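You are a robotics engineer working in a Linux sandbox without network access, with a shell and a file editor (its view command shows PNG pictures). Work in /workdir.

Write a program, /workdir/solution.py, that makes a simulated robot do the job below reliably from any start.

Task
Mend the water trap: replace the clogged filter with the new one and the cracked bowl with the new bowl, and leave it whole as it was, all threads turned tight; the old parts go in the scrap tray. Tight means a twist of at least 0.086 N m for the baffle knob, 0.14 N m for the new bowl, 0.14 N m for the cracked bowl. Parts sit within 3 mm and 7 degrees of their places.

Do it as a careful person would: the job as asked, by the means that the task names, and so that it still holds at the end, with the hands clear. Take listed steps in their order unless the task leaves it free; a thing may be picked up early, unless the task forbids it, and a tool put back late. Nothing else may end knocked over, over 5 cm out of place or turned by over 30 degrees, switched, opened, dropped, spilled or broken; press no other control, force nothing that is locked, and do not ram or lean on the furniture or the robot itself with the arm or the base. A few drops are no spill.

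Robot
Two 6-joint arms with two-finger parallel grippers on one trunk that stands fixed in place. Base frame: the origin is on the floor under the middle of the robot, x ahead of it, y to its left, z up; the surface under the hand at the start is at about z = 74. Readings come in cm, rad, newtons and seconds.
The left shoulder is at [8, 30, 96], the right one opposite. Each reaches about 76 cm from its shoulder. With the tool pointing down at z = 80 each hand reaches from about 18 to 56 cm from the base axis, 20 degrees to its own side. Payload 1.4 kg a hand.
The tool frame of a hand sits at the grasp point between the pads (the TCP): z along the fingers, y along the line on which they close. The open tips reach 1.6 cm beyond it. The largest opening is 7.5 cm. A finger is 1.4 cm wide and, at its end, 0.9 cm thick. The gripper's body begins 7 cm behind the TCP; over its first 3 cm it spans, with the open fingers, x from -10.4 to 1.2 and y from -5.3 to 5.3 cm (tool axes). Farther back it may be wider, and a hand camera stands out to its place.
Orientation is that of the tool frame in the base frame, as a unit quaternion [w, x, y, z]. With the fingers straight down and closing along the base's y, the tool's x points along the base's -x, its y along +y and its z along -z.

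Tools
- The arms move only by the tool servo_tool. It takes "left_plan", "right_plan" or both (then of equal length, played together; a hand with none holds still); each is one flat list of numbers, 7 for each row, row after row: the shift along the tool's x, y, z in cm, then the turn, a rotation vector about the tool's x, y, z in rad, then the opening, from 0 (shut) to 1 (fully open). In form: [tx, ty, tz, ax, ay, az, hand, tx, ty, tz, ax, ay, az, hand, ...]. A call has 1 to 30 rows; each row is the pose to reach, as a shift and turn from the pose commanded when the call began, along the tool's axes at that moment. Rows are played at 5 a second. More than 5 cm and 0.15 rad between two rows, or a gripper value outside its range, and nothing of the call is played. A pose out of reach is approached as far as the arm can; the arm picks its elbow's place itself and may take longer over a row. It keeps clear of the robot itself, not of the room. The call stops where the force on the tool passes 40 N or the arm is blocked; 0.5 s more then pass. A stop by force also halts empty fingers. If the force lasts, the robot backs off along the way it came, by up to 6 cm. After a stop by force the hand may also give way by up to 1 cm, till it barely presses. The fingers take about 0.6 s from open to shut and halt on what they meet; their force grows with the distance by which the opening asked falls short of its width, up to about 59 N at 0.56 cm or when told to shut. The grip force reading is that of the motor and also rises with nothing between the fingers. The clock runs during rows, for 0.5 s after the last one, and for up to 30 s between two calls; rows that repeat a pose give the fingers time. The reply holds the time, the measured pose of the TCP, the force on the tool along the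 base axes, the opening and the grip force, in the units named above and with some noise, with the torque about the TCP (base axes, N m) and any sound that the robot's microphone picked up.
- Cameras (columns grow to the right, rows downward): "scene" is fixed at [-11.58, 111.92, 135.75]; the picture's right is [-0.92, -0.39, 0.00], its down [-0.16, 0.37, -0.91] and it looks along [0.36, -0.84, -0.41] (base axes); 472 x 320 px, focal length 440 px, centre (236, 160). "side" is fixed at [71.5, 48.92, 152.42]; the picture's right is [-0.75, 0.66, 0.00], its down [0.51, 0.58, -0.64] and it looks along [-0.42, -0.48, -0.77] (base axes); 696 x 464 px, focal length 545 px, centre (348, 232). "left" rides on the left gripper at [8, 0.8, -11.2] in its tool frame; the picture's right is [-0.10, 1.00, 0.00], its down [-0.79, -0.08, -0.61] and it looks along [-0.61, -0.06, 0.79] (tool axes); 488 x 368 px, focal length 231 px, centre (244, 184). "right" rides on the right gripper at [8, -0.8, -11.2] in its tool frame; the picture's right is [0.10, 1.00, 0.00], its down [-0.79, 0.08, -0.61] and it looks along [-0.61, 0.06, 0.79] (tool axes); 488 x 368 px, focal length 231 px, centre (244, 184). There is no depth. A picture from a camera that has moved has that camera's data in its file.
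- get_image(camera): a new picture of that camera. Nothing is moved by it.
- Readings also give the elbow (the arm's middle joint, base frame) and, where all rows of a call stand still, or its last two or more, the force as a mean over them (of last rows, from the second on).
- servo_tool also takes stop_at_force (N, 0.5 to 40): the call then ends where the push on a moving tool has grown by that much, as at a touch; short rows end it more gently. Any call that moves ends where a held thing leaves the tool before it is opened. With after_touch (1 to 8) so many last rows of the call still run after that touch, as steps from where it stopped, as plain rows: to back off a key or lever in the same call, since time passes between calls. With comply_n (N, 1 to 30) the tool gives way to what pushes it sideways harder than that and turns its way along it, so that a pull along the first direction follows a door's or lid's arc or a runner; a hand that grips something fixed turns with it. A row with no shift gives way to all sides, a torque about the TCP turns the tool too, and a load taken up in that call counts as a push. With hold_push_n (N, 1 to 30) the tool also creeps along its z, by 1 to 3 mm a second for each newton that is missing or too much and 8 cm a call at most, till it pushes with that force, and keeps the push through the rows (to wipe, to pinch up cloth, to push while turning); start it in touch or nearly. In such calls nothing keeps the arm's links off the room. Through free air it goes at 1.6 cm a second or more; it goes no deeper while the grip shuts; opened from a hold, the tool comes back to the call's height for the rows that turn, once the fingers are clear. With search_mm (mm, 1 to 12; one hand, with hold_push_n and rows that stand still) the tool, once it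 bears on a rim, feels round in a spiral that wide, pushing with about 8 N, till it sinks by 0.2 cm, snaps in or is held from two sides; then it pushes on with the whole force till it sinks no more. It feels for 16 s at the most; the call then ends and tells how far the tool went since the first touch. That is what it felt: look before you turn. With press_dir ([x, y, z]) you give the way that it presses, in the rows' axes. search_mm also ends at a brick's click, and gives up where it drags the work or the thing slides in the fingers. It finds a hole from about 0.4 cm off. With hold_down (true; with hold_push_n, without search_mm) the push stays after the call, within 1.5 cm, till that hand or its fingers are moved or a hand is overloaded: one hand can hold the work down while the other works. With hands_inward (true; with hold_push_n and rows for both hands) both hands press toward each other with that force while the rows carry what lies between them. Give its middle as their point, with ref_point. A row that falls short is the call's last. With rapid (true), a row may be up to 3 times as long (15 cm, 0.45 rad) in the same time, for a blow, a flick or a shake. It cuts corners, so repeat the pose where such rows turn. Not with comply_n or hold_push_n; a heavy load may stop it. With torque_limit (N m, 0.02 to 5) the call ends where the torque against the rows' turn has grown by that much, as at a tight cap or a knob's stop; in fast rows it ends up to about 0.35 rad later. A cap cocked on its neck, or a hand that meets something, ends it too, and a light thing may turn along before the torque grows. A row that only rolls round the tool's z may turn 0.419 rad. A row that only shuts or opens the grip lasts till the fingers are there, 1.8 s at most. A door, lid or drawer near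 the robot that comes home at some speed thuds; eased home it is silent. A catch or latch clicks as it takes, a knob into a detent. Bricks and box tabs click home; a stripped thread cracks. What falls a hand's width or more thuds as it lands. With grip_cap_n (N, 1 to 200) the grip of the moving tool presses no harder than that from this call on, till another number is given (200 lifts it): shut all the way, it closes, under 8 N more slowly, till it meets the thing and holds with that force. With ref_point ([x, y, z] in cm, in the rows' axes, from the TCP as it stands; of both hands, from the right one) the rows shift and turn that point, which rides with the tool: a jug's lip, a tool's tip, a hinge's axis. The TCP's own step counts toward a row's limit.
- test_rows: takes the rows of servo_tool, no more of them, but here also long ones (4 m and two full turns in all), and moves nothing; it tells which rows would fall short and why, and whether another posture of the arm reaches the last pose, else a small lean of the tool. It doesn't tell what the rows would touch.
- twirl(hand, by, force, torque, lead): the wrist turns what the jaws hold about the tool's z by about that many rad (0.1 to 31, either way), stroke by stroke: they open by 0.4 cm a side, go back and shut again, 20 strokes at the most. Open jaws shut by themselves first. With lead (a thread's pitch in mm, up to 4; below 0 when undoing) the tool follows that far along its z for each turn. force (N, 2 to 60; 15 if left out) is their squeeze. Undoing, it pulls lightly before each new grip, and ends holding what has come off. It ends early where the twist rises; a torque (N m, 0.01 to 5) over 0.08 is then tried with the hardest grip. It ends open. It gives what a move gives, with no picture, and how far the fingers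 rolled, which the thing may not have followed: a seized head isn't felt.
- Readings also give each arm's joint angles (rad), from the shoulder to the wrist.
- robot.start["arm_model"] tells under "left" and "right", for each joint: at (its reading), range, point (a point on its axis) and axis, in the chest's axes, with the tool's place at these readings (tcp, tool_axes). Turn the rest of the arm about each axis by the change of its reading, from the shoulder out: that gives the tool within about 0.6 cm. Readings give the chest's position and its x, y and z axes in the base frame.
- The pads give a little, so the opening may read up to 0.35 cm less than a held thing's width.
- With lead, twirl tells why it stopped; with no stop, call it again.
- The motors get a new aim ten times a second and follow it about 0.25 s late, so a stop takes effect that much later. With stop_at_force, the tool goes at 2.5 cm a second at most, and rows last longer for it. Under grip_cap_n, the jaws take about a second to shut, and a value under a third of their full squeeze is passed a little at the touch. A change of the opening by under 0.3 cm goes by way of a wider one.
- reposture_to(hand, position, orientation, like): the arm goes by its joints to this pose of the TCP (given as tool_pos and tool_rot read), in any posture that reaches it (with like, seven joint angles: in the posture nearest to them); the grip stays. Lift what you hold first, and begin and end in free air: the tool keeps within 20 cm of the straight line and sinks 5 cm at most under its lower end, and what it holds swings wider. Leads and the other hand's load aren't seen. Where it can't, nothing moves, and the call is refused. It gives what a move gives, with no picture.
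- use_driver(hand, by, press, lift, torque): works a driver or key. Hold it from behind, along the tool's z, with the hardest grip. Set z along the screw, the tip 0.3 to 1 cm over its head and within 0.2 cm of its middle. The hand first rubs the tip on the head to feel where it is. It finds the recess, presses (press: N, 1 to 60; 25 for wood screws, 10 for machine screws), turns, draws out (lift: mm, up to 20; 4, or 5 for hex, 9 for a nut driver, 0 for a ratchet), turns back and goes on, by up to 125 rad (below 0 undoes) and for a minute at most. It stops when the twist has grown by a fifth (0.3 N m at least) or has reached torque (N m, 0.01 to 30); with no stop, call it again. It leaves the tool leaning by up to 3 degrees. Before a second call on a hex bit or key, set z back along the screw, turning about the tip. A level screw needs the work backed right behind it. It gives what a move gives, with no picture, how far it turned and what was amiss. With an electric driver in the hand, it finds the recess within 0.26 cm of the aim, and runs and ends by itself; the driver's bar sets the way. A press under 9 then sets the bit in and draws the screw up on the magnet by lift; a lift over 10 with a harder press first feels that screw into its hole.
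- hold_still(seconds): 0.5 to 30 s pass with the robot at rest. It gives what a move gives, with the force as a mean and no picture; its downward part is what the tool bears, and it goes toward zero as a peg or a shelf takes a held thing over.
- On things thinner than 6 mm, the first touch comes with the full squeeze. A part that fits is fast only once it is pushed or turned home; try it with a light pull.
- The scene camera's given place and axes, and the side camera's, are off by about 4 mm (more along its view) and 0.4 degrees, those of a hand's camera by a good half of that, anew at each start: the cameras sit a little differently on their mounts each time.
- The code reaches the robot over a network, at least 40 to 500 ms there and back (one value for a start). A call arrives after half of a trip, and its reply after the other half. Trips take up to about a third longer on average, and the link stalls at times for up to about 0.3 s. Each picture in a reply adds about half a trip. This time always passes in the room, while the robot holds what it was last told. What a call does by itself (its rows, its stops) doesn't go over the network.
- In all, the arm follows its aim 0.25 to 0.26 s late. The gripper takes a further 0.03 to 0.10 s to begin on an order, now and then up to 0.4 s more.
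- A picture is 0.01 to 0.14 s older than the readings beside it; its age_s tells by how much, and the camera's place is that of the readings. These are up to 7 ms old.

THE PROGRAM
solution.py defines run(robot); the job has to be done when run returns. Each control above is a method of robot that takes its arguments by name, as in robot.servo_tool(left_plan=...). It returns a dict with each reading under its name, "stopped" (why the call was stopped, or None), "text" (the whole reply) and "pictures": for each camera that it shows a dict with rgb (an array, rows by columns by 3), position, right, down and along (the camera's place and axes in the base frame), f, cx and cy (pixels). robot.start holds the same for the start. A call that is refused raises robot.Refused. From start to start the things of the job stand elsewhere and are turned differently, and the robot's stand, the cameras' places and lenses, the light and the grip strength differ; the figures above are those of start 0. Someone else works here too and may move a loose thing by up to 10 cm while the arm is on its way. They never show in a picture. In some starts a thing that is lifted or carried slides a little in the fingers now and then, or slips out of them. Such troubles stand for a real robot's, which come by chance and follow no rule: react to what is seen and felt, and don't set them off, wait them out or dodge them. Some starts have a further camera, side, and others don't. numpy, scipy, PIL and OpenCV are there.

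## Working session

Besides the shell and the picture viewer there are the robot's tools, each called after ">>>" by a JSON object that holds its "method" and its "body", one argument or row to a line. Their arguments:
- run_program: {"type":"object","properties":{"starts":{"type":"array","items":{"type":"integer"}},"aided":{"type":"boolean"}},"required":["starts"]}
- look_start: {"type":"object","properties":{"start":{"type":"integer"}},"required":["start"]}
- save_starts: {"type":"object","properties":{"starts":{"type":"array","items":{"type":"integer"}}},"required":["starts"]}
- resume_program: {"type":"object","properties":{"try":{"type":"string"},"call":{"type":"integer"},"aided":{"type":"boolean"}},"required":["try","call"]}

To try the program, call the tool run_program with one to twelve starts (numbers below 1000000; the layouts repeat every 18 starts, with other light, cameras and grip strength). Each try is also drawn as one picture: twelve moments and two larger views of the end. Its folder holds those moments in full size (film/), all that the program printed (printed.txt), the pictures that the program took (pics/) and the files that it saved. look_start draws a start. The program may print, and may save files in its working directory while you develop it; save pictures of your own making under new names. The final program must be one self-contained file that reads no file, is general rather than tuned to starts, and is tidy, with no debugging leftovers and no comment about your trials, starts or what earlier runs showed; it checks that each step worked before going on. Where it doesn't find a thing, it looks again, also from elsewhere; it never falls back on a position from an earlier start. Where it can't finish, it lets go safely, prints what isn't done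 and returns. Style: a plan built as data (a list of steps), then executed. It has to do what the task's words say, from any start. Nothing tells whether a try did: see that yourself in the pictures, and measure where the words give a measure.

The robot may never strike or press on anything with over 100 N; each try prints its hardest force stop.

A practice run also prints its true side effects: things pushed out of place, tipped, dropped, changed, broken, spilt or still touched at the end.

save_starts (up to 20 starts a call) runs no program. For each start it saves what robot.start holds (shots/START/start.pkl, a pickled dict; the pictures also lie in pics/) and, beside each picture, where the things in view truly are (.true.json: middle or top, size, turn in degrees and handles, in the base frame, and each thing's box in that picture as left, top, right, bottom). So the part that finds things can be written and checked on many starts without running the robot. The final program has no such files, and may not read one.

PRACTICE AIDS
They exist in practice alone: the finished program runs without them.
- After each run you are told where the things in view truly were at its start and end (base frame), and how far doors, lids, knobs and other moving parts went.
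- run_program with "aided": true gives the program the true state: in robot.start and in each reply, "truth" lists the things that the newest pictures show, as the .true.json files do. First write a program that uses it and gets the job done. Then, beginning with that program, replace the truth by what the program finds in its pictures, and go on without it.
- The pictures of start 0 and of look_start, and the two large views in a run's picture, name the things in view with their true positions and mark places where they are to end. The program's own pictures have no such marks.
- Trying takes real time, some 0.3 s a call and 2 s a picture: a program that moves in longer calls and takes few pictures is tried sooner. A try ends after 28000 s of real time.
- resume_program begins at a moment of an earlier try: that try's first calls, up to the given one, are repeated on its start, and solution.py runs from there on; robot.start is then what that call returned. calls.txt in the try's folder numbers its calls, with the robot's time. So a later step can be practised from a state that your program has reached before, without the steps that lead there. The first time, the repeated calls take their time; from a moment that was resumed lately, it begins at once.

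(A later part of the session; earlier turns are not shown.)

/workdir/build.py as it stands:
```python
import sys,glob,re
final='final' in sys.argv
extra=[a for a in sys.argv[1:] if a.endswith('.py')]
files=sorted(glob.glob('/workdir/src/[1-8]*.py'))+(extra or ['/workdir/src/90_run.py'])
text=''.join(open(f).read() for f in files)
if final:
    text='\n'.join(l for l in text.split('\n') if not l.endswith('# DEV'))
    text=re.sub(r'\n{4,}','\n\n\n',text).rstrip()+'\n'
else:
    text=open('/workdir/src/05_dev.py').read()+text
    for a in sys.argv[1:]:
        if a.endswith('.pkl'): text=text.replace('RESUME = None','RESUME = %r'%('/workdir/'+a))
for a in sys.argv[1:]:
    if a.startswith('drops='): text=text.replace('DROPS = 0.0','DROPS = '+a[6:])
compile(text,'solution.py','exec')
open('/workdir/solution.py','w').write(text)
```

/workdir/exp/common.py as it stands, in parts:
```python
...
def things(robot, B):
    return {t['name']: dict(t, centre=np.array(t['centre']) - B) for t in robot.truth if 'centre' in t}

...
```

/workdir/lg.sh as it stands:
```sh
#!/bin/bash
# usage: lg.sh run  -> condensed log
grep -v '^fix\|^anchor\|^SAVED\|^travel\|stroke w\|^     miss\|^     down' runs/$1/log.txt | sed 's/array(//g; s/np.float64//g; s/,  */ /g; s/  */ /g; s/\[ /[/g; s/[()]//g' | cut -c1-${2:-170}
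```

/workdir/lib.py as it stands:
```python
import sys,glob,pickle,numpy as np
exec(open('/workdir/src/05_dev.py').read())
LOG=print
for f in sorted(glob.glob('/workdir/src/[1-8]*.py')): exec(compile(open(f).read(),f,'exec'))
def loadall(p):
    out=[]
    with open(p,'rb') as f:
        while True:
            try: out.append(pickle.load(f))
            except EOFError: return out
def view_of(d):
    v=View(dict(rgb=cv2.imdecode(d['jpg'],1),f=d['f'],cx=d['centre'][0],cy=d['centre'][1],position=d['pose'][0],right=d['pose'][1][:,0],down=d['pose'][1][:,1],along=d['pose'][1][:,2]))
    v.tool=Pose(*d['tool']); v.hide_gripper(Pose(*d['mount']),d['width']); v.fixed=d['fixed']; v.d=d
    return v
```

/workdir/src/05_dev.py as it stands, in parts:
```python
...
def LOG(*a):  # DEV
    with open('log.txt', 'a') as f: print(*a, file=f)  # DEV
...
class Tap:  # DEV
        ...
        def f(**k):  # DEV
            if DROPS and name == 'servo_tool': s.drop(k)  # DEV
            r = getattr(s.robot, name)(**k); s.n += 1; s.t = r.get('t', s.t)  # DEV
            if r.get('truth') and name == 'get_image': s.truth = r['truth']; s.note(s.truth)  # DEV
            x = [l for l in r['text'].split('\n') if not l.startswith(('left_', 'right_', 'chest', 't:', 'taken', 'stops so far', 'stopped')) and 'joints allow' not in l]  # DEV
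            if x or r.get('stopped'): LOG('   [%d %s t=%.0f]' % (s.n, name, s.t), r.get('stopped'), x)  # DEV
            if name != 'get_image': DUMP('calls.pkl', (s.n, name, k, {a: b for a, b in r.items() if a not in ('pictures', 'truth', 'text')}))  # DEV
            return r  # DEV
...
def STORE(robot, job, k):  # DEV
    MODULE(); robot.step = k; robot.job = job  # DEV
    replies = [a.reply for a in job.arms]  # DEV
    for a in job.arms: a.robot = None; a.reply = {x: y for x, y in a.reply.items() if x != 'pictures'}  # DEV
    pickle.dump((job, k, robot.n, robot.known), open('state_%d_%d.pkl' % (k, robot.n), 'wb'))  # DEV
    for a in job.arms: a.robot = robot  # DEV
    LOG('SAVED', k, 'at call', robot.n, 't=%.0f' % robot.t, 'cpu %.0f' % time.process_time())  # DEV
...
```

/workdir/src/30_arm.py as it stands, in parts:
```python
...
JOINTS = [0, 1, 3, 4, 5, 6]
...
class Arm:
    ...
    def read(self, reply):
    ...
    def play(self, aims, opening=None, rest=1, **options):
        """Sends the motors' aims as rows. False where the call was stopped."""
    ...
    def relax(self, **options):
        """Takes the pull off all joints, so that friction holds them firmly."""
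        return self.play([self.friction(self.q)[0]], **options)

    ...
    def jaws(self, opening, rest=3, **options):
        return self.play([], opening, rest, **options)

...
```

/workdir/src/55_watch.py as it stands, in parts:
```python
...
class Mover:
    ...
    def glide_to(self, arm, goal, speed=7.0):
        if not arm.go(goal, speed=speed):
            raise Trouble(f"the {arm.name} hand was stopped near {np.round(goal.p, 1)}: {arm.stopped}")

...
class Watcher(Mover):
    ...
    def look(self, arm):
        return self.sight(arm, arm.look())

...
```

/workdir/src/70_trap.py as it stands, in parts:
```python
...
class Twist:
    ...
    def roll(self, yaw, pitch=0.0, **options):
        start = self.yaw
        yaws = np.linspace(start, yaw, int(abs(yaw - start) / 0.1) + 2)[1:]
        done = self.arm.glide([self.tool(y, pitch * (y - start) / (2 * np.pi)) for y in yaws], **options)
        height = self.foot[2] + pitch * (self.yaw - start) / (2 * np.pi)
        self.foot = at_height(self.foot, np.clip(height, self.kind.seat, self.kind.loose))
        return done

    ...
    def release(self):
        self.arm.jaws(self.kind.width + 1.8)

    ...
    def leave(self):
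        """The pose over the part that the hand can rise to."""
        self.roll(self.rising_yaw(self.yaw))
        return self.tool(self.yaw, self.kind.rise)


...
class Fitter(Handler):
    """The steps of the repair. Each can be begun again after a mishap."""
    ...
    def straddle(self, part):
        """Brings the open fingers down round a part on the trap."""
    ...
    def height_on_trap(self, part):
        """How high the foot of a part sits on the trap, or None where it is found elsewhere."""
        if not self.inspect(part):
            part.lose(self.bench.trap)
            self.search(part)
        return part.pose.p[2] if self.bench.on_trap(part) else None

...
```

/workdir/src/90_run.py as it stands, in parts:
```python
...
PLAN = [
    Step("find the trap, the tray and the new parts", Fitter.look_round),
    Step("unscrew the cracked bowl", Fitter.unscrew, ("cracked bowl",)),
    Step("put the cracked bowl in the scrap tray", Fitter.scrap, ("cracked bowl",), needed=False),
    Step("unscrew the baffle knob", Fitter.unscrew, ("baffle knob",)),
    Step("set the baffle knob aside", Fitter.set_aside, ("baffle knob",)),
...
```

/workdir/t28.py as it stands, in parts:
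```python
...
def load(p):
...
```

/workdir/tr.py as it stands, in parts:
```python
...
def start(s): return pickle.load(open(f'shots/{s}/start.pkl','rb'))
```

```bash
cd /workdir && for r in runs/037_* runs/038_*; do echo == $r $(grep -c 'no fix' $r/log.txt); grep -n 'TROUBLE\|SLID\|NOTICED\|^search\|draw out\|heard\|out of reach' $r/log.txt | grep -v 'search scrap' | cut -c1-200 | head -5; done; ./lg.sh 037_start106 | awk '/===== 8/{p=1} /===== 9/{p=0} p' | grep -v 'None None' | head -50
```

```text
== runs/037_start100 0
53:   [42 servo_tool t=121] None ["right hand out of reach, approached as far as the arm can: row 1 (row 1: the arm can't take that pose from this posture; short by 0.0 cm and 0.052 rad)"]
== runs/037_start101 0
== runs/037_start102 0
== runs/037_start103 0
66:SLID? cracked bowl sunk 0.66 tipped 0.65 (array([ 0.01,  0.06, -2.12,  0.01, -0.  ,  0.  ]), 'E[ 0.1  -0.   -0.13] t0')
144:SLID? clogged filter sunk 0.75 tipped 0.60 (array([ 0.02,  0.02, -0.24,  0.  , -0.01,  0.  ]), 'E[ 0.04 -0.07  0.03] t1')
== runs/037_start104 0
162:   [188 servo_tool t=574] None ["left hand out of reach, approached as far as the arm can: row 23 (row 23: the arm would meet the robot's body; short by 0.3 cm and 0.017 rad)"]
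== runs/037_start105 0
169:search new filter [4.44 2.8  1.2 ]
308:   [373 servo_tool t=1007] None ["right hand out of reach, approached as far as the arm can: row 1 (row 1: the arm can't take that pose from this posture; short by 0.0 cm and 0.07 rad)"]
== runs/037_start106 0
213:SLID? baffle knob sunk 0.68 tipped 0.71 (array([-0.02, -0.03, -0.23, -0.  ,  0.  , -0.  ]), 'E[ 0.07 -0.   -0.04] t3')
217:TROUBLE put the baffle knob on the stud the baffle knob slid in the fingers and needs a new grip
== runs/037_start107 0
464:TROUBLE put the new bowl on the trap the new bowl does not go over the stud
== runs/037_start108 0
== runs/037_start109 0
== runs/037_start110 112
160:search new filter [-13.92  -2.05   1.2 ]
208:search new filter [-13.91  -2.04   1.2 ]
256:search new filter [-13.85  -1.98   1.2 ]
304:search new filter [-13.98  -2.     1.2 ]
351:search new filter [-13.92  -2.04   1.2 ]
== runs/037_start111 0
== runs/038_start107 0
== runs/038_start110 0
== runs/038_start128 0
145:SLID? clogged filter sunk 0.80 tipped 0.81 (array([-0.04,  0.  , -0.75, -0.01,  0.02, -0.  ]), 'E[ 0.09  0.17 -0.26] t4')
219:search baffle knob [-4.97 11.79  0.69]
== runs/038_start146 0
===== 8 put the baffle knob on the stud
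choose baffle knob 5.95 'left' [-4.93 11.9 1.96] [-0.3 0. -0.96] 2.2
 confirm baffle knob q 0.93 shown 1.00 [0.02 0.01 -0. ] 'E[0.07 0.01 -0.01] t0'
 confirm baffle knob q 0.79 shown 1.00 [0.01 0. -0.03] 'E[0.08 0.01 -0.04] t0'
 confirm baffle knob q 0.83 shown 1.00 [-0.02 -0. 0. ] 'E[0.05 0.01 -0. ] t0'
 at the part miss [0.03 -0.16 0.04]
 gripped baffle knob 2.56
 confirm baffle knob q 0.78 shown 1.00 [0.02 -0.04 0.01] 'E[0.07 0.01 0.01] t1'
 in hand baffle knob q 0.77 of 0.77 shift 0.01 err E[0.06 0.04 0.03] t1 w 2.56
 in hand baffle knob q 0.66 of 0.77 shift 0.09 err E[0.09 0.02 0.18] t3 w 2.46
SLID? baffle knob sunk 0.68 tipped 0.71 [-0.02 -0.03 -0.23 -0. 0. -0. ] 'E[0.07 -0. -0.04] t3'
 in hand baffle knob q 0.71 of 0.69 shift 0.01 err E[0.01 0.04 -0.05] t2 w 2.46
TROUBLE put the baffle knob on the stud the baffle knob slid in the fingers and needs a new grip
 in hand baffle knob q 0.77 of 0.69 shift 0.01 err E[0.04 -0.01 -0.02] t2 w 2.46
 in hand baffle knob q 0.69 of 0.69 shift 0.00 err E[0.02 0.05 -0.02] t2 w 2.46
 confirm baffle knob q 0.86 shown 1.00 [-0.03 0. 0. ] 'E[0.06 0. -0. ] t0'
===== 8 put the baffle knob on the stud
choose baffle knob 5.91 'left' [-4.94 12.05 1.96] [-0.26 -0.15 -0.96] 2.2
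 confirm baffle knob q 0.95 shown 1.00 [0.02 0.01 -0. ] 'E[0.07 0.01 -0.01] t0'
 confirm baffle knob q 0.85 shown 1.00 [0.03 -0. -0.05] 'E[0.1 0.01 -0.05] t0'
 confirm baffle knob q 0.86 shown 1.00 [-0.06 -0. 0.02] 'E[0.04 0. 0.01] t0'
 at the part miss [0.24 -0.05 0.21]
 gripped baffle knob 2.45
 confirm baffle knob q 0.77 shown 1.00 [0.03 -0.05 -0.01] 'E[-0.01 -0.01 -0.01] t0'
 in hand baffle knob q 0.71 of 0.76 shift 0.01 err E[0.04 -0.03 -0.01] t0 w 2.45
 in hand baffle knob q 0.69 of 0.76 shift 0.01 err E[0.08 -0.03 0.01] t1 w 2.45
 in hand baffle knob q 0.69 of 0.76 shift 0.02 err E[0.01 0.01 0.02] t0 w 2.45
 in hand baffle knob q 0.67 of 0.76 shift 0.01 err E[0.03 -0.04 0.03] t1 w 2.45
 dipped [-0.05 0.03 -0.26]
 in hand baffle knob q 0.66 of 0.76 shift 0.01 err E[0.06 0.02 0.01] t1 w 2.45
 gauge baffle knob q 0.82 shown 2.00 [-0. 0.03 7.17] [0. 0.01] 'E[-0.03 -0.02 -0.03] t0'
```

```bash
cd /workdir && python3 - <<'EOF'
from lib import *
for run,lo,hi in (('037_start100',38,46),('037_start105',366,378)):
    for n,name,k,r in loadall(f'runs/{run}/calls.pkl'):
        if lo<=n<=hi:
            P=np.array(k.get('right_plan',[0]*7)).reshape(-1,7)
            print(run,n,name,len(P),'row1',np.round(P[0],3).tolist(),'last',np.round(P[-1,3:],2),'q',np.array(r['right_joint angles'])[JOINTS],r['stopped'],[a for a in k if 'plan' not in a])
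st=pickle.load(open('shots/0/start.pkl','rb')); print(st['arm_model']['right']['range'])
EOF
sed -n 48,58p runs/037_start100/log.txt | cut -c1-150;  sed -n 303,312p runs/037_start105/log.txt | cut -c1-150
```

```text
037_start100 39 servo_tool 17 row1 [0.001, -0.394, -0.804, 0.015, 0.015, 0.032, 0.78] last [ 0.05 -0.05  1.44  0.78] q [0.48 1.02 0.95 1.19 1.61 0.36] None []
037_start100 40 servo_tool 3 row1 [0.0, 0.0, 0.0, 0.0, -0.0, 0.0, 0.0] last [ 0. -0.  0.  0.] q [0.48 1.02 0.95 1.19 1.61 0.36] None ['grip_cap_n']
037_start100 41 servo_tool 19 row1 [0.066, 0.849, -0.291, -0.027, 0.001, -0.059, 0.0] last [-0.04 -0.   -0.85  0.  ] q [ 0.55  1.02  0.95  1.19  1.59 -0.37] None []
037_start100 42 servo_tool 3 row1 [0.0, 0.0, 0.0, 0.0, -0.0, 0.0, 0.78] last [ 0.   -0.    0.    0.78] q [ 0.54  1.02  0.95  1.19  1.6  -0.37] None []
037_start100 43 servo_tool 25 row1 [-0.17, -0.091, -0.219, 0.004, -0.01, 0.057, 0.78] last [ 0.03 -0.04  2.46  0.78] q [0.44 0.78 1.37 1.03 1.63 1.98] None []
037_start100 44 servo_tool 3 row1 [0.0, 0.0, 0.0, -0.0, -0.0, 0.0, 0.0] last [-0. -0.  0.  0.] q [0.44 0.78 1.38 1.02 1.63 1.98] None ['grip_cap_n']
037_start100 45 servo_tool 30 row1 [0.099, -0.075, -0.227, 0.026, 0.006, -0.018, 0.0] last [0.04 0.   2.67 0.  ] q [ 0.61  0.87  1.22  1.09  1.61 -1.4 ] None []
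037_start100 46 servo_tool 8 row1 [0.067, -0.013, 0.003, -0.0, 0.004, -0.129, 0.0] last [-0.01  0.02 -0.5   0.  ] q [ 0.6   0.77  1.38  1.02  1.62 -1.95] None []
037_start105 366 reposture_to 1 row1 [0, 0, 0, 0, 0, 0, 0] last [0 0 0 0] q [ 0.85  0.35  2.    0.78  1.52 -1.55] None ['hand', 'position', 'orientation', 'like']
037_start105 367 servo_tool 3 row1 [0.0, 0.0, 0.0, 0.0, 0.0, 0.0, 0.58] last [0.   0.   0.   0.58] q [ 0.85  0.35  2.    0.78  1.52 -1.55] None []
037_start105 369 servo_tool 16 row1 [0.399, -0.187, 0.019, -0.003, 0.017, 0.039, 0.58] last [0.01 0.03 1.32 0.58] q [ 0.76  0.47  1.82  0.84  1.54 -0.35] None []
037_start105 370 servo_tool 3 row1 [0.0, 0.0, 0.0, 0.0, 0.0, 0.0, 0.0] last [0. 0. 0. 0.] q [ 0.76  0.48  1.81  0.84  1.55 -0.35] None ['grip_cap_n']
037_start105 371 servo_tool 30 row1 [-0.134, 0.339, 0.057, -0.019, -0.005, 0.02, 0.0] last [-0.02 -0.01  0.45  0.  ] q [0.71 0.49 1.8  0.85 1.54 0.02] None ['torque_limit']
037_start105 372 servo_tool 25 row1 [0.045, -0.01, -0.043, 0.001, -0.002, 0.015, 0.0] last [ 0.01 -0.04  0.35  0.  ] q [0.67 0.47 1.83 0.83 1.55 0.32] None ['torque_limit']
037_start105 373 servo_tool 3 row1 [0.0, 0.0, 0.0, 0.0, 0.0, 0.0, 0.58] last [0.   0.   0.   0.58] q [0.68 0.47 1.83 0.83 1.55 0.32] None []
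037_start105 374 servo_tool 12 row1 [0.224, 0.611, 0.278, -0.015, 0.031, -0.063, 0.58] last [-0.04  0.   -0.8   0.58] q [ 0.76  0.49  1.8   0.86  1.52 -0.37] None []
037_start105 375 servo_tool 3 row1 [0.0, 0.0, 0.0, 0.0, 0.0, 0.0, 0.0] last [0. 0. 0. 0.] q [ 0.76  0.49  1.8   0.86  1.52 -0.38] None ['grip_cap_n']
037_start105 376 servo_tool 30 row1 [0.292, -0.567, -0.017, 0.015, 0.023, 0.028, 0.0] last [0.03 0.04 0.47 0.  ] q [ 0.75  0.49  1.8   0.86  1.53 -0.36] stopped in row 6 (right hand): the torque grew by the amount asked; the commanded pose is now the measured one ['torque_limit']
037_start105 377 hold_still 1 row1 [0, 0, 0, 0, 0, 0, 0] last [0 0 0 0] q [ 0.76  0.49  1.8   0.86  1.53 -0.36] None ['seconds']
037_start105 378 reposture_to 1 row1 [0, 0, 0, 0, 0, 0, 0] last [0 0 0 0] q [ 0.76  0.49  1.8   0.86  1.53 -0.36] None ['hand', 'position', 'orientation', 'like']
[[-2.58309, 3.01942], [-1.53589, 2.05949], [0.0, 0.0], [0.03491, 3.05433], [-1.53589, 1.53589], [0.03491, 3.10669], [-2.05949, 2.05949]]
strokes right (0.0, np.float64(-1.5050364154150113), np.float64(2.594963584584974))
travel right [-5.01  1.35 12.78] yaw 1.6 lift 1 short 0.00
fix right pw 0.75 n 928 surprise 0 [ 0.04 -0.04  0.  ] [ 0.02  0.01 -0.04]
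fix right pw 0.78 n 1145 surprise 1 [-0.04  0.02 -0.02] [ 0.02 -0.06 -0.05]
   stroke w 4.04 rolled 0.79 [ 0.05 -0.16 -0.16] lag -23 [-0.02, -0.05, -0.07]
   [42 servo_tool t=121] None ["right hand out of reach, approached as far as the arm can: row 1 (row 1: the arm can't take that pose from this postur
   stroke w 4.11 rolled 4.08 [0.08 0.19 0.2 ] lag -46 [0.02, 0.04, -0.05]
fix right pw 0.86 n 1063 surprise 4 [0.1  0.01 0.11] [-0.03 -0.31 -0.01]
   stroke w 4.10 rolled 4.08 [0.1  0.13 0.06] lag -46 [0.06, 0.01, -0.08]
fix right pw 0.86 n 1053 surprise 1 [0.03 0.05 0.04] [ 0.14 -0.04 -0.  ]
   stroke w 4.03 rolled 4.08 [0.04 0.07 0.11] lag -43 [-0.01, 0.07, -0.03]
fix right pw 0.79 n 894 surprise 0 [ 0.01  0.   -0.01] [ 0.01  0.05 -0.04]
   [364 servo_tool t=977] stopped in row 6 (right hand): the torque grew by the amount asked; the commanded pose is now the measured one []
   stroke w 2.53 rolled -0.38 [-0.08  0.1  -0.01] lag -2 [-0.04, -0.03, 0.0]
fix right pw 0.85 n 1250 surprise 6 [ 0.12 -0.09 -0.04] [-0.07 -0.05 -0.23]
   stroke w 2.41 rolled -0.76 [ 0.07 -0.02  0.01] lag 52 [0.03, 0.03, 0.38]
   [373 servo_tool t=1007] None ["right hand out of reach, approached as far as the arm can: row 1 (row 1: the arm can't take that pose from this post
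   [376 servo_tool t=1014] stopped in row 6 (right hand): the torque grew by the amount asked; the commanded pose is now the measured one []
   stroke w 2.47 rolled 0.01 [-0.01 -0.1  -0.08] lag -0 [-0.01, 0.02, 0.03]
travel right [-5.01  1.46 11.99] yaw 1.2 lift 1 short 0.00
fix right pw 0.86 n 861 surprise 3 [ 0.01 -0.05  0.07] [-0.01  0.09 -0.19]
```

```bash
cd /workdir && ls exp | tail -5 && cat > exp/e41.py <<'EOF'

exec(open('/workdir/src/90_run.py').read().split('def run(robot)')[0])

def yaws(f, name):
    f.arms[0].robot.get_image(camera='scene')
    k = f.arms[0].robot.known
    return k[name]['yaw'], k['water trap head']['yaw']

def probe(f, name, way, steps, force):
    part = f.bench.parts[name]
    twist = f.straddle(part); arm = twist.arm
    twist.roll(twist.middle - 0.3 * way); arm.jaws(0.0, grip_cap_n=force)
    arm.look(); k = arm.robot.known
    LOG('PROBE', name, way, k[name]['yaw'], k['water trap head']['yaw'])
    y0 = twist.yaw
    for i in range(steps):
        arm.play([arm.aim + np.eye(6)[5] * arm.side * way * 0.012], rest=3)
        t = arm.reply[arm.name + '_ft_torque'][2]
        if i % 2 == 0: arm.look()
        LOG('P  %2d hand %.1f lag %.0f torque %.2f' % (i, np.degrees(twist.yaw - y0), 1000 * (arm.aim - arm.q)[5], t), k[name]['yaw'], k['water trap head']['yaw'], 'w', arm.width)
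    arm.relax(); twist.release()
    f.glide_to(arm, twist.leave())

def run(robot):
    robot = Tap(robot); f = Fitter(robot)
    for k, step in enumerate(PLAN[:12]):
        LOG('=====', k, step.words); STORE(robot, f, k)
        step.action(f, *step.things)
        if step.action is Fitter.screw_on or k in (0, 2):
            name = {0: 'cracked bowl', 2: 'baffle knob'}.get(k) or step.things[0]
            if k == 2: f.height_on_trap(f.bench.parts[name])
            if k == 0: f.height_on_trap(f.bench.parts[name])
            probe(f, name, 1, 14, 45.0)
            if k > 2:
                step.action(f, *step.things)
                probe(f, name, -1, 30, 58.0)
EOF
python3 build.py exp/e41.py
```

```text
e6.py
e7.py
e8.py
e9.py
stub.py
```

>>> {"method": "run_program", "body": {
  "starts": [63],
  "aided": true
}}

```text
start 63: the program crashed; ended at 1287 s after 560 calls; force stops 0; side effects: none; picture: runs/039_start63/film.png
truly, at the start (base frame, cm): new filter middle [40.9, 6.5, 76.2], turned 25.0 degrees; new bowl middle [38.8, -4.4, 78.6], turned 83.0 degrees; cracked bowl middle [30.5, -3.5, 81.6], turned -90.0 degrees; scrap tray top [31.0, -18.0, 75.4], turned -90.0 degrees; scrap tray middle [31.0, -18.0, 76.2], turned -90.0 degrees; water trap head middle [30.1, -3.5, 78.7], turned -90.0 degrees; repair board middle [35.5, -5.0, 75.0], turned -90.0 degrees; trap leaflet middle [65.5, -5.1, 87.3], turned -90.0 degrees
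truly, at the end (base frame, cm): swirl vane middle [30.4, -3.5, 78.6], turned -91.0 degrees; new filter middle [30.5, -3.5, 80.4], turned -22.0 degrees; baffle knob middle [30.5, -3.5, 82.3], turned -88.0 degrees; new bowl middle [41.5, -8.8, 77.1], turned 28.0 degrees; cracked bowl middle [35.1, -17.7, 79.0], turned 155.0 degrees; scrap tray top [31.0, -18.0, 75.4], turned -90.0 degrees; repair board middle [35.5, -5.0, 75.0], turned -90.0 degrees; water trap head middle [30.0, -3.5, 78.7], turned -90.0 degrees; scrap tray middle [31.0, -18.0, 76.2], turned -90.0 degrees; trap leaflet middle [65.5, -5.1, 87.3], turned -90.0 degrees
Traceback (most recent call last):
  File "solution.py", line 2366, in run
    step.action(f, *step.things)
    ~~~~~~~~~~~^^^^^^^^^^^^^^^^^
  File "solution.py", line 2257, in mount
    self.fetch(part, self.trap_sites, kind.lean, kind.leeway)
    ~~~~~~~~~~^^^^^^^^^^^^^^^^^^^^^^^^^^^^^^^^^^^^^^^^^^^^^^^
  File "solution.py", line 1887, in fetch
    if move and self.pick(part, *move[1]):
                ~~~~~~~~~^^^^^^^^^^^^^^^^
  File "solution.py", line 1985, in pick
    self.lift(tool.p[2] + kind.rise)
    ~~~~~~~~~^^^^^^^^^^^^^^^^^^^^^^^
  File "solution.py", line 1990, in lift
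    self.glide_to(arm, Pose(at_height(arm.pose.p, height), arm.pose.R), speed=5.0)
    ~~~~~~~~~~~~~^^^^^^^^^^^^^^^^^^^^^^^^^^^^^^^^^^^^^^^^^^^^^^^^^^^^^^^^^^^^^^^^^
  File "solution.py", line 1593, in glide_to
    raise Trouble(f"the {arm.name} hand was stopped near {np.round(goal.p, 1)}: {arm.stopped}")
<run_path>.Trouble: the right hand was stopped near [3.1 0.4 9.8]: stopped in row 9 (right hand): the held thing left the tool; the commanded pose is now the measured one
```

```bash
cd /workdir && ls && ls runs | tail -15 && grep -n 'PROBE\|^P ' runs/039_start63/log.txt | head -150
```

```text
A.pkl
build.py
cal1.py
cal2.py
cal3.py
cal4.py
data.py
dev.py
exp
fing.py
fing2.py
fr.pkl
fr1.py
fr2.py
fr3.py
lg.sh
lib.py
mont.py
old
pics
runs
shots
solution.py
src
start0
sub.py
t1.py
t10.py
t11.py
t12.py
t13.py
t2.py
t20.py
t21.py
t22.py
t23.py
t24.py
t25.py
t26.py
t27.py
t28.py
t29.py
t3.py
t30.py
t31.py
t32.py
t33.py
t34.py
t35.py
t36.py
t37.py
t38.py
t39.py
t4.py
t40.py
t41.py
t42.py
t43.py
t44.py
t5.py
t6.py
t7.py
t8.py
t9.py
t_anchor.py
tr.py
view
037_start102
037_start103
037_start104
037_start105
037_start106
037_start107
037_start108
037_start109
037_start110
037_start111
038_start107
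038_start110
038_start128
038_start146
039_start63
57:PROBE cracked bowl 1 -90.0 -90.0
59:P   0 hand -0.0 lag -2 torque 0.01 -90.0 -90.0 w 4.03
60:P   1 hand 0.0 lag -11 torque -0.06 -90.0 -90.0 w 4.03
62:P   2 hand 0.7 lag -13 torque -0.04 -89.0 -89.0 w 4.03
63:P   3 hand 1.1 lag -17 torque -0.07 -89.0 -89.0 w 4.03
65:P   4 hand 1.3 lag -25 torque -0.14 -89.0 -89.0 w 4.03
66:P   5 hand 1.4 lag -34 torque -0.18 -89.0 -89.0 w 4.03
68:P   6 hand 1.7 lag -41 torque -0.30 -88.0 -89.0 w 4.03
69:P   7 hand 2.3 lag -41 torque -0.31 -88.0 -89.0 w 4.03
71:P   8 hand 3.0 lag -41 torque -0.27 -87.0 -89.0 w 4.03
72:P   9 hand 3.8 lag -39 torque -0.25 -87.0 -89.0 w 4.03
74:P  10 hand 4.3 lag -44 torque -0.28 -86.0 -89.0 w 4.03
75:P  11 hand 5.2 lag -38 torque -0.26 -86.0 -89.0 w 4.03
77:P  12 hand 5.6 lag -44 torque -0.28 -85.0 -89.0 w 4.03
78:P  13 hand 6.7 lag -36 torque -0.26 -85.0 -89.0 w 4.03
121:PROBE baffle knob 1 -90.0 -90.0
123:P   0 hand -0.0 lag 2 torque 0.02 -90.0 -90.0 w 2.47
124:P   1 hand -0.1 lag -8 torque -0.04 -90.0 -90.0 w 2.47
126:P   2 hand 0.5 lag -10 torque -0.04 -89.0 -89.0 w 2.47
127:P   3 hand 0.9 lag -16 torque -0.05 -89.0 -89.0 w 2.47
129:P   4 hand 1.1 lag -24 torque -0.08 -89.0 -89.0 w 2.47
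130:P   5 hand 1.6 lag -25 torque -0.14 -89.0 -89.0 w 2.47
132:P   6 hand 2.7 lag -20 torque -0.09 -87.0 -89.0 w 2.47
133:P   7 hand 3.2 lag -21 torque -0.10 -87.0 -89.0 w 2.47
135:P   8 hand 3.7 lag -26 torque -0.09 -86.0 -89.0 w 2.47
136:P   9 hand 4.4 lag -25 torque -0.11 -86.0 -89.0 w 2.47
138:P  10 hand 5.2 lag -24 torque -0.08 -85.0 -89.0 w 2.47
139:P  11 hand 6.0 lag -21 torque -0.11 -85.0 -89.0 w 2.47
141:P  12 hand 6.7 lag -22 torque -0.08 -83.0 -89.0 w 2.47
142:P  13 hand 7.5 lag -20 torque -0.09 -83.0 -89.0 w 2.47
357:PROBE baffle knob 1 -79.0 -91.0
359:P   0 hand -0.0 lag -1 torque 0.03 -79.0 -91.0 w 2.41
360:P   1 hand -0.1 lag -10 torque 0.05 -79.0 -91.0 w 2.41
362:P   2 hand 0.4 lag -16 torque 0.01 -78.0 -90.0 w 2.41
363:P   3 hand 0.7 lag -22 torque -0.07 -78.0 -90.0 w 2.41
365:P   4 hand 1.4 lag -21 torque -0.08 -77.0 -89.0 w 2.41
366:P   5 hand 1.9 lag -23 torque -0.07 -77.0 -89.0 w 2.41
368:P   6 hand 2.2 lag -31 torque -0.15 -76.0 -89.0 w 2.41
369:P   7 hand 2.7 lag -33 torque -0.18 -76.0 -89.0 w 2.41
371:P   8 hand 3.1 lag -40 torque -0.16 -75.0 -89.0 w 2.41
372:P   9 hand 3.8 lag -39 torque -0.22 -75.0 -89.0 w 2.41
374:P  10 hand 4.3 lag -42 torque -0.20 -74.0 -89.0 w 2.41
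375:P  11 hand 5.0 lag -41 torque -0.21 -74.0 -89.0 w 2.41
377:P  12 hand 5.8 lag -40 torque -0.16 -73.0 -89.0 w 2.41
378:P  13 hand 6.5 lag -40 torque -0.20 -73.0 -89.0 w 2.41
399:PROBE baffle knob -1 -77.0 -91.0
401:P   0 hand 0.0 lag 1 torque 0.04 -77.0 -91.0 w 2.43
402:P   1 hand 0.2 lag 14 torque 0.05 -77.0 -91.0 w 2.43
404:P   2 hand -0.0 lag 23 torque 0.06 -77.0 -91.0 w 2.43
405:P   3 hand -0.2 lag 31 torque 0.15 -77.0 -91.0 w 2.43
407:P   4 hand -0.7 lag 34 torque 0.20 -78.0 -91.0 w 2.43
408:P   5 hand -1.0 lag 41 torque 0.20 -78.0 -91.0 w 2.43
410:P   6 hand -1.7 lag 40 torque 0.27 -79.0 -91.0 w 2.43
411:P   7 hand -2.2 lag 44 torque 0.23 -79.0 -91.0 w 2.43
413:P   8 hand -2.8 lag 45 torque 0.27 -80.0 -91.0 w 2.43
414:P   9 hand -3.4 lag 47 torque 0.26 -80.0 -91.0 w 2.43
416:P  10 hand -4.4 lag 40 torque 0.25 -81.0 -91.0 w 2.43
417:P  11 hand -5.2 lag 41 torque 0.24 -81.0 -91.0 w 2.42
419:P  12 hand -6.0 lag 38 torque 0.26 -82.0 -91.0 w 2.42
420:P  13 hand -6.8 lag 37 torque 0.25 -82.0 -91.0 w 2.42
422:P  14 hand -7.5 lag 34 torque 0.21 -82.0 -91.0 w 2.42
423:P  15 hand -8.0 lag 40 torque 0.26 -82.0 -91.0 w 2.42
425:P  16 hand -8.5 lag 41 torque 0.19 -83.0 -91.0 w 2.44
426:P  17 hand -9.2 lag 42 torque 0.19 -83.0 -91.0 w 2.44
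428:P  18 hand -9.9 lag 40 torque 0.20 -84.0 -91.0 w 2.44
429:P  19 hand -10.6 lag 41 torque 0.23 -84.0 -91.0 w 2.44
431:P  20 hand -11.2 lag 43 torque 0.23 -84.0 -91.0 w 2.44
432:P  21 hand -11.8 lag 44 torque 0.22 -84.0 -91.0 w 2.44
434:P  22 hand -12.5 lag 45 torque 0.25 -85.0 -91.0 w 2.43
435:P  23 hand -13.3 lag 44 torque 0.24 -85.0 -91.0 w 2.43
437:P  24 hand -13.6 lag 50 torque 0.25 -86.0 -91.0 w 2.43
438:P  25 hand -14.2 lag 52 torque 0.25 -86.0 -91.0 w 2.43
440:P  26 hand -14.8 lag 52 torque 0.28 -87.0 -91.0 w 2.43
441:P  27 hand -15.4 lag 55 torque 0.26 -87.0 -91.0 w 2.43
443:P  28 hand -16.2 lag 53 torque 0.31 -88.0 -91.0 w 2.43
444:P  29 hand -16.7 lag 57 torque 0.29 -88.0 -91.0 w 2.43
```

```bash
cd /workdir && wc -l src/*.py && cat exp/e41.py && cat src/90_run.py
```

```text
    56 src/05_dev.py
   145 src/10_base.py
   250 src/20_view.py
   394 src/30_arm.py
   136 src/35_shapes.py
   286 src/40_things.py
   241 src/50_sight.py
   280 src/55_watch.py
   276 src/60_job.py
   274 src/70_trap.py
    63 src/90_run.py
  2401 total

exec(open('/workdir/src/90_run.py').read().split('def run(robot)')[0])

def yaws(f, name):
    f.arms[0].robot.get_image(camera='scene')
    k = f.arms[0].robot.known
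    return k[name]['yaw'], k['water trap head']['yaw']

def probe(f, name, way, steps, force):
    part = f.bench.parts[name]
    twist = f.straddle(part); arm = twist.arm
    twist.roll(twist.middle - 0.3 * way); arm.jaws(0.0, grip_cap_n=force)
    arm.look(); k = arm.robot.known
    LOG('PROBE', name, way, k[name]['yaw'], k['water trap head']['yaw'])
    y0 = twist.yaw
    for i in range(steps):
        arm.play([arm.aim + np.eye(6)[5] * arm.side * way * 0.012], rest=3)
        t = arm.reply[arm.name + '_ft_torque'][2]
        if i % 2 == 0: arm.look()
        LOG('P  %2d hand %.1f lag %.0f torque %.2f' % (i, np.degrees(twist.yaw - y0), 1000 * (arm.aim - arm.q)[5], t), k[name]['yaw'], k['water trap head']['yaw'], 'w', arm.width)
    arm.relax(); twist.release()
    f.glide_to(arm, twist.leave())

def run(robot):
    robot = Tap(robot); f = Fitter(robot)
    for k, step in enumerate(PLAN[:12]):
        LOG('=====', k, step.words); STORE(robot, f, k)
        step.action(f, *step.things)
        if step.action is Fitter.screw_on or k in (0, 2):
            name = {0: 'cracked bowl', 2: 'baffle knob'}.get(k) or step.things[0]
            if k == 2: f.height_on_trap(f.bench.parts[name])
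            if k == 0: f.height_on_trap(f.bench.parts[name])
            probe(f, name, 1, 14, 45.0)
            if k > 2:
                step.action(f, *step.things)
                probe(f, name, -1, 30, 58.0)


# ---------------------------------------------------------------- the plan

@dataclass
class Step:
    """One step of the repair. Where one that is not needed by the next cannot be done, the work goes on."""
    words: str
    action: object
    things: tuple = ()
    needed: bool = True


PLAN = [
    Step("find the trap, the tray and the new parts", Fitter.look_round),
    Step("unscrew the cracked bowl", Fitter.unscrew, ("cracked bowl",)),
    Step("put the cracked bowl in the scrap tray", Fitter.scrap, ("cracked bowl",), needed=False),
    Step("unscrew the baffle knob", Fitter.unscrew, ("baffle knob",)),
    Step("set the baffle knob aside", Fitter.set_aside, ("baffle knob",)),
    Step("put the clogged filter in the scrap tray", Fitter.scrap, ("clogged filter",), needed=False),
    Step("measure the bare stud", Fitter.measure_stud),
    Step("put the new filter on the stud", Fitter.mount, ("new filter",)),
    Step("put the baffle knob on the stud", Fitter.mount, ("baffle knob",)),
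    Step("screw the baffle knob tight", Fitter.screw_on, ("baffle knob",)),
    Step("put the new bowl on the trap", Fitter.mount, ("new bowl",)),
    Step("screw the new bowl tight", Fitter.screw_on, ("new bowl",)),
    Step("check that the old parts are in the tray", Fitter.check_scrap),
]
FREE_THE_HANDS = Step("free the hands", Fitter.recover)
WITHDRAW = Step("take the hands clear", Fitter.withdraw)
TRIES_PER_STEP, TRIES_WHERE_NOT_NEEDED = 7, 4


def run(robot):
    robot = Tap(robot)  # DEV
    fitter, done, failures = Fitter(robot), 0, [0] * len(PLAN)
    fitter, done = RESTORE(robot) or (fitter, 0)  # DEV

    def attempt(step):
        """The trouble that a step ran into, or None."""
        try:
            step.action(fitter, *step.things)
        except (Trouble, robot.Refused) as trouble:
            print(f"Trouble while trying to {step.words}: {trouble}")
            LOG('TROUBLE', step.words, trouble)  # DEV
            return trouble
        return None

    while done < len(PLAN) and failures[done] < TRIES_PER_STEP:
        step = PLAN[done]
        LOG('=====', done, step.words); STORE(robot, fitter, done)  # DEV
        trouble = attempt(step)
        if trouble is None:
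            done += 1
            continue
        failures[done] += 1
        put_off = not step.needed and failures[done] >= TRIES_WHERE_NOT_NEEDED
        done += 1 if put_off else -getattr(trouble, "back", 0)
        all(attempt(FREE_THE_HANDS) for _ in range(3))
    left = PLAN[done:]
    if all(attempt(WITHDRAW) for _ in range(3)):
        left.append(WITHDRAW)
    print("Not done: " + "; ".join(step.words for step in left) if left else "The water trap is mended.")
```

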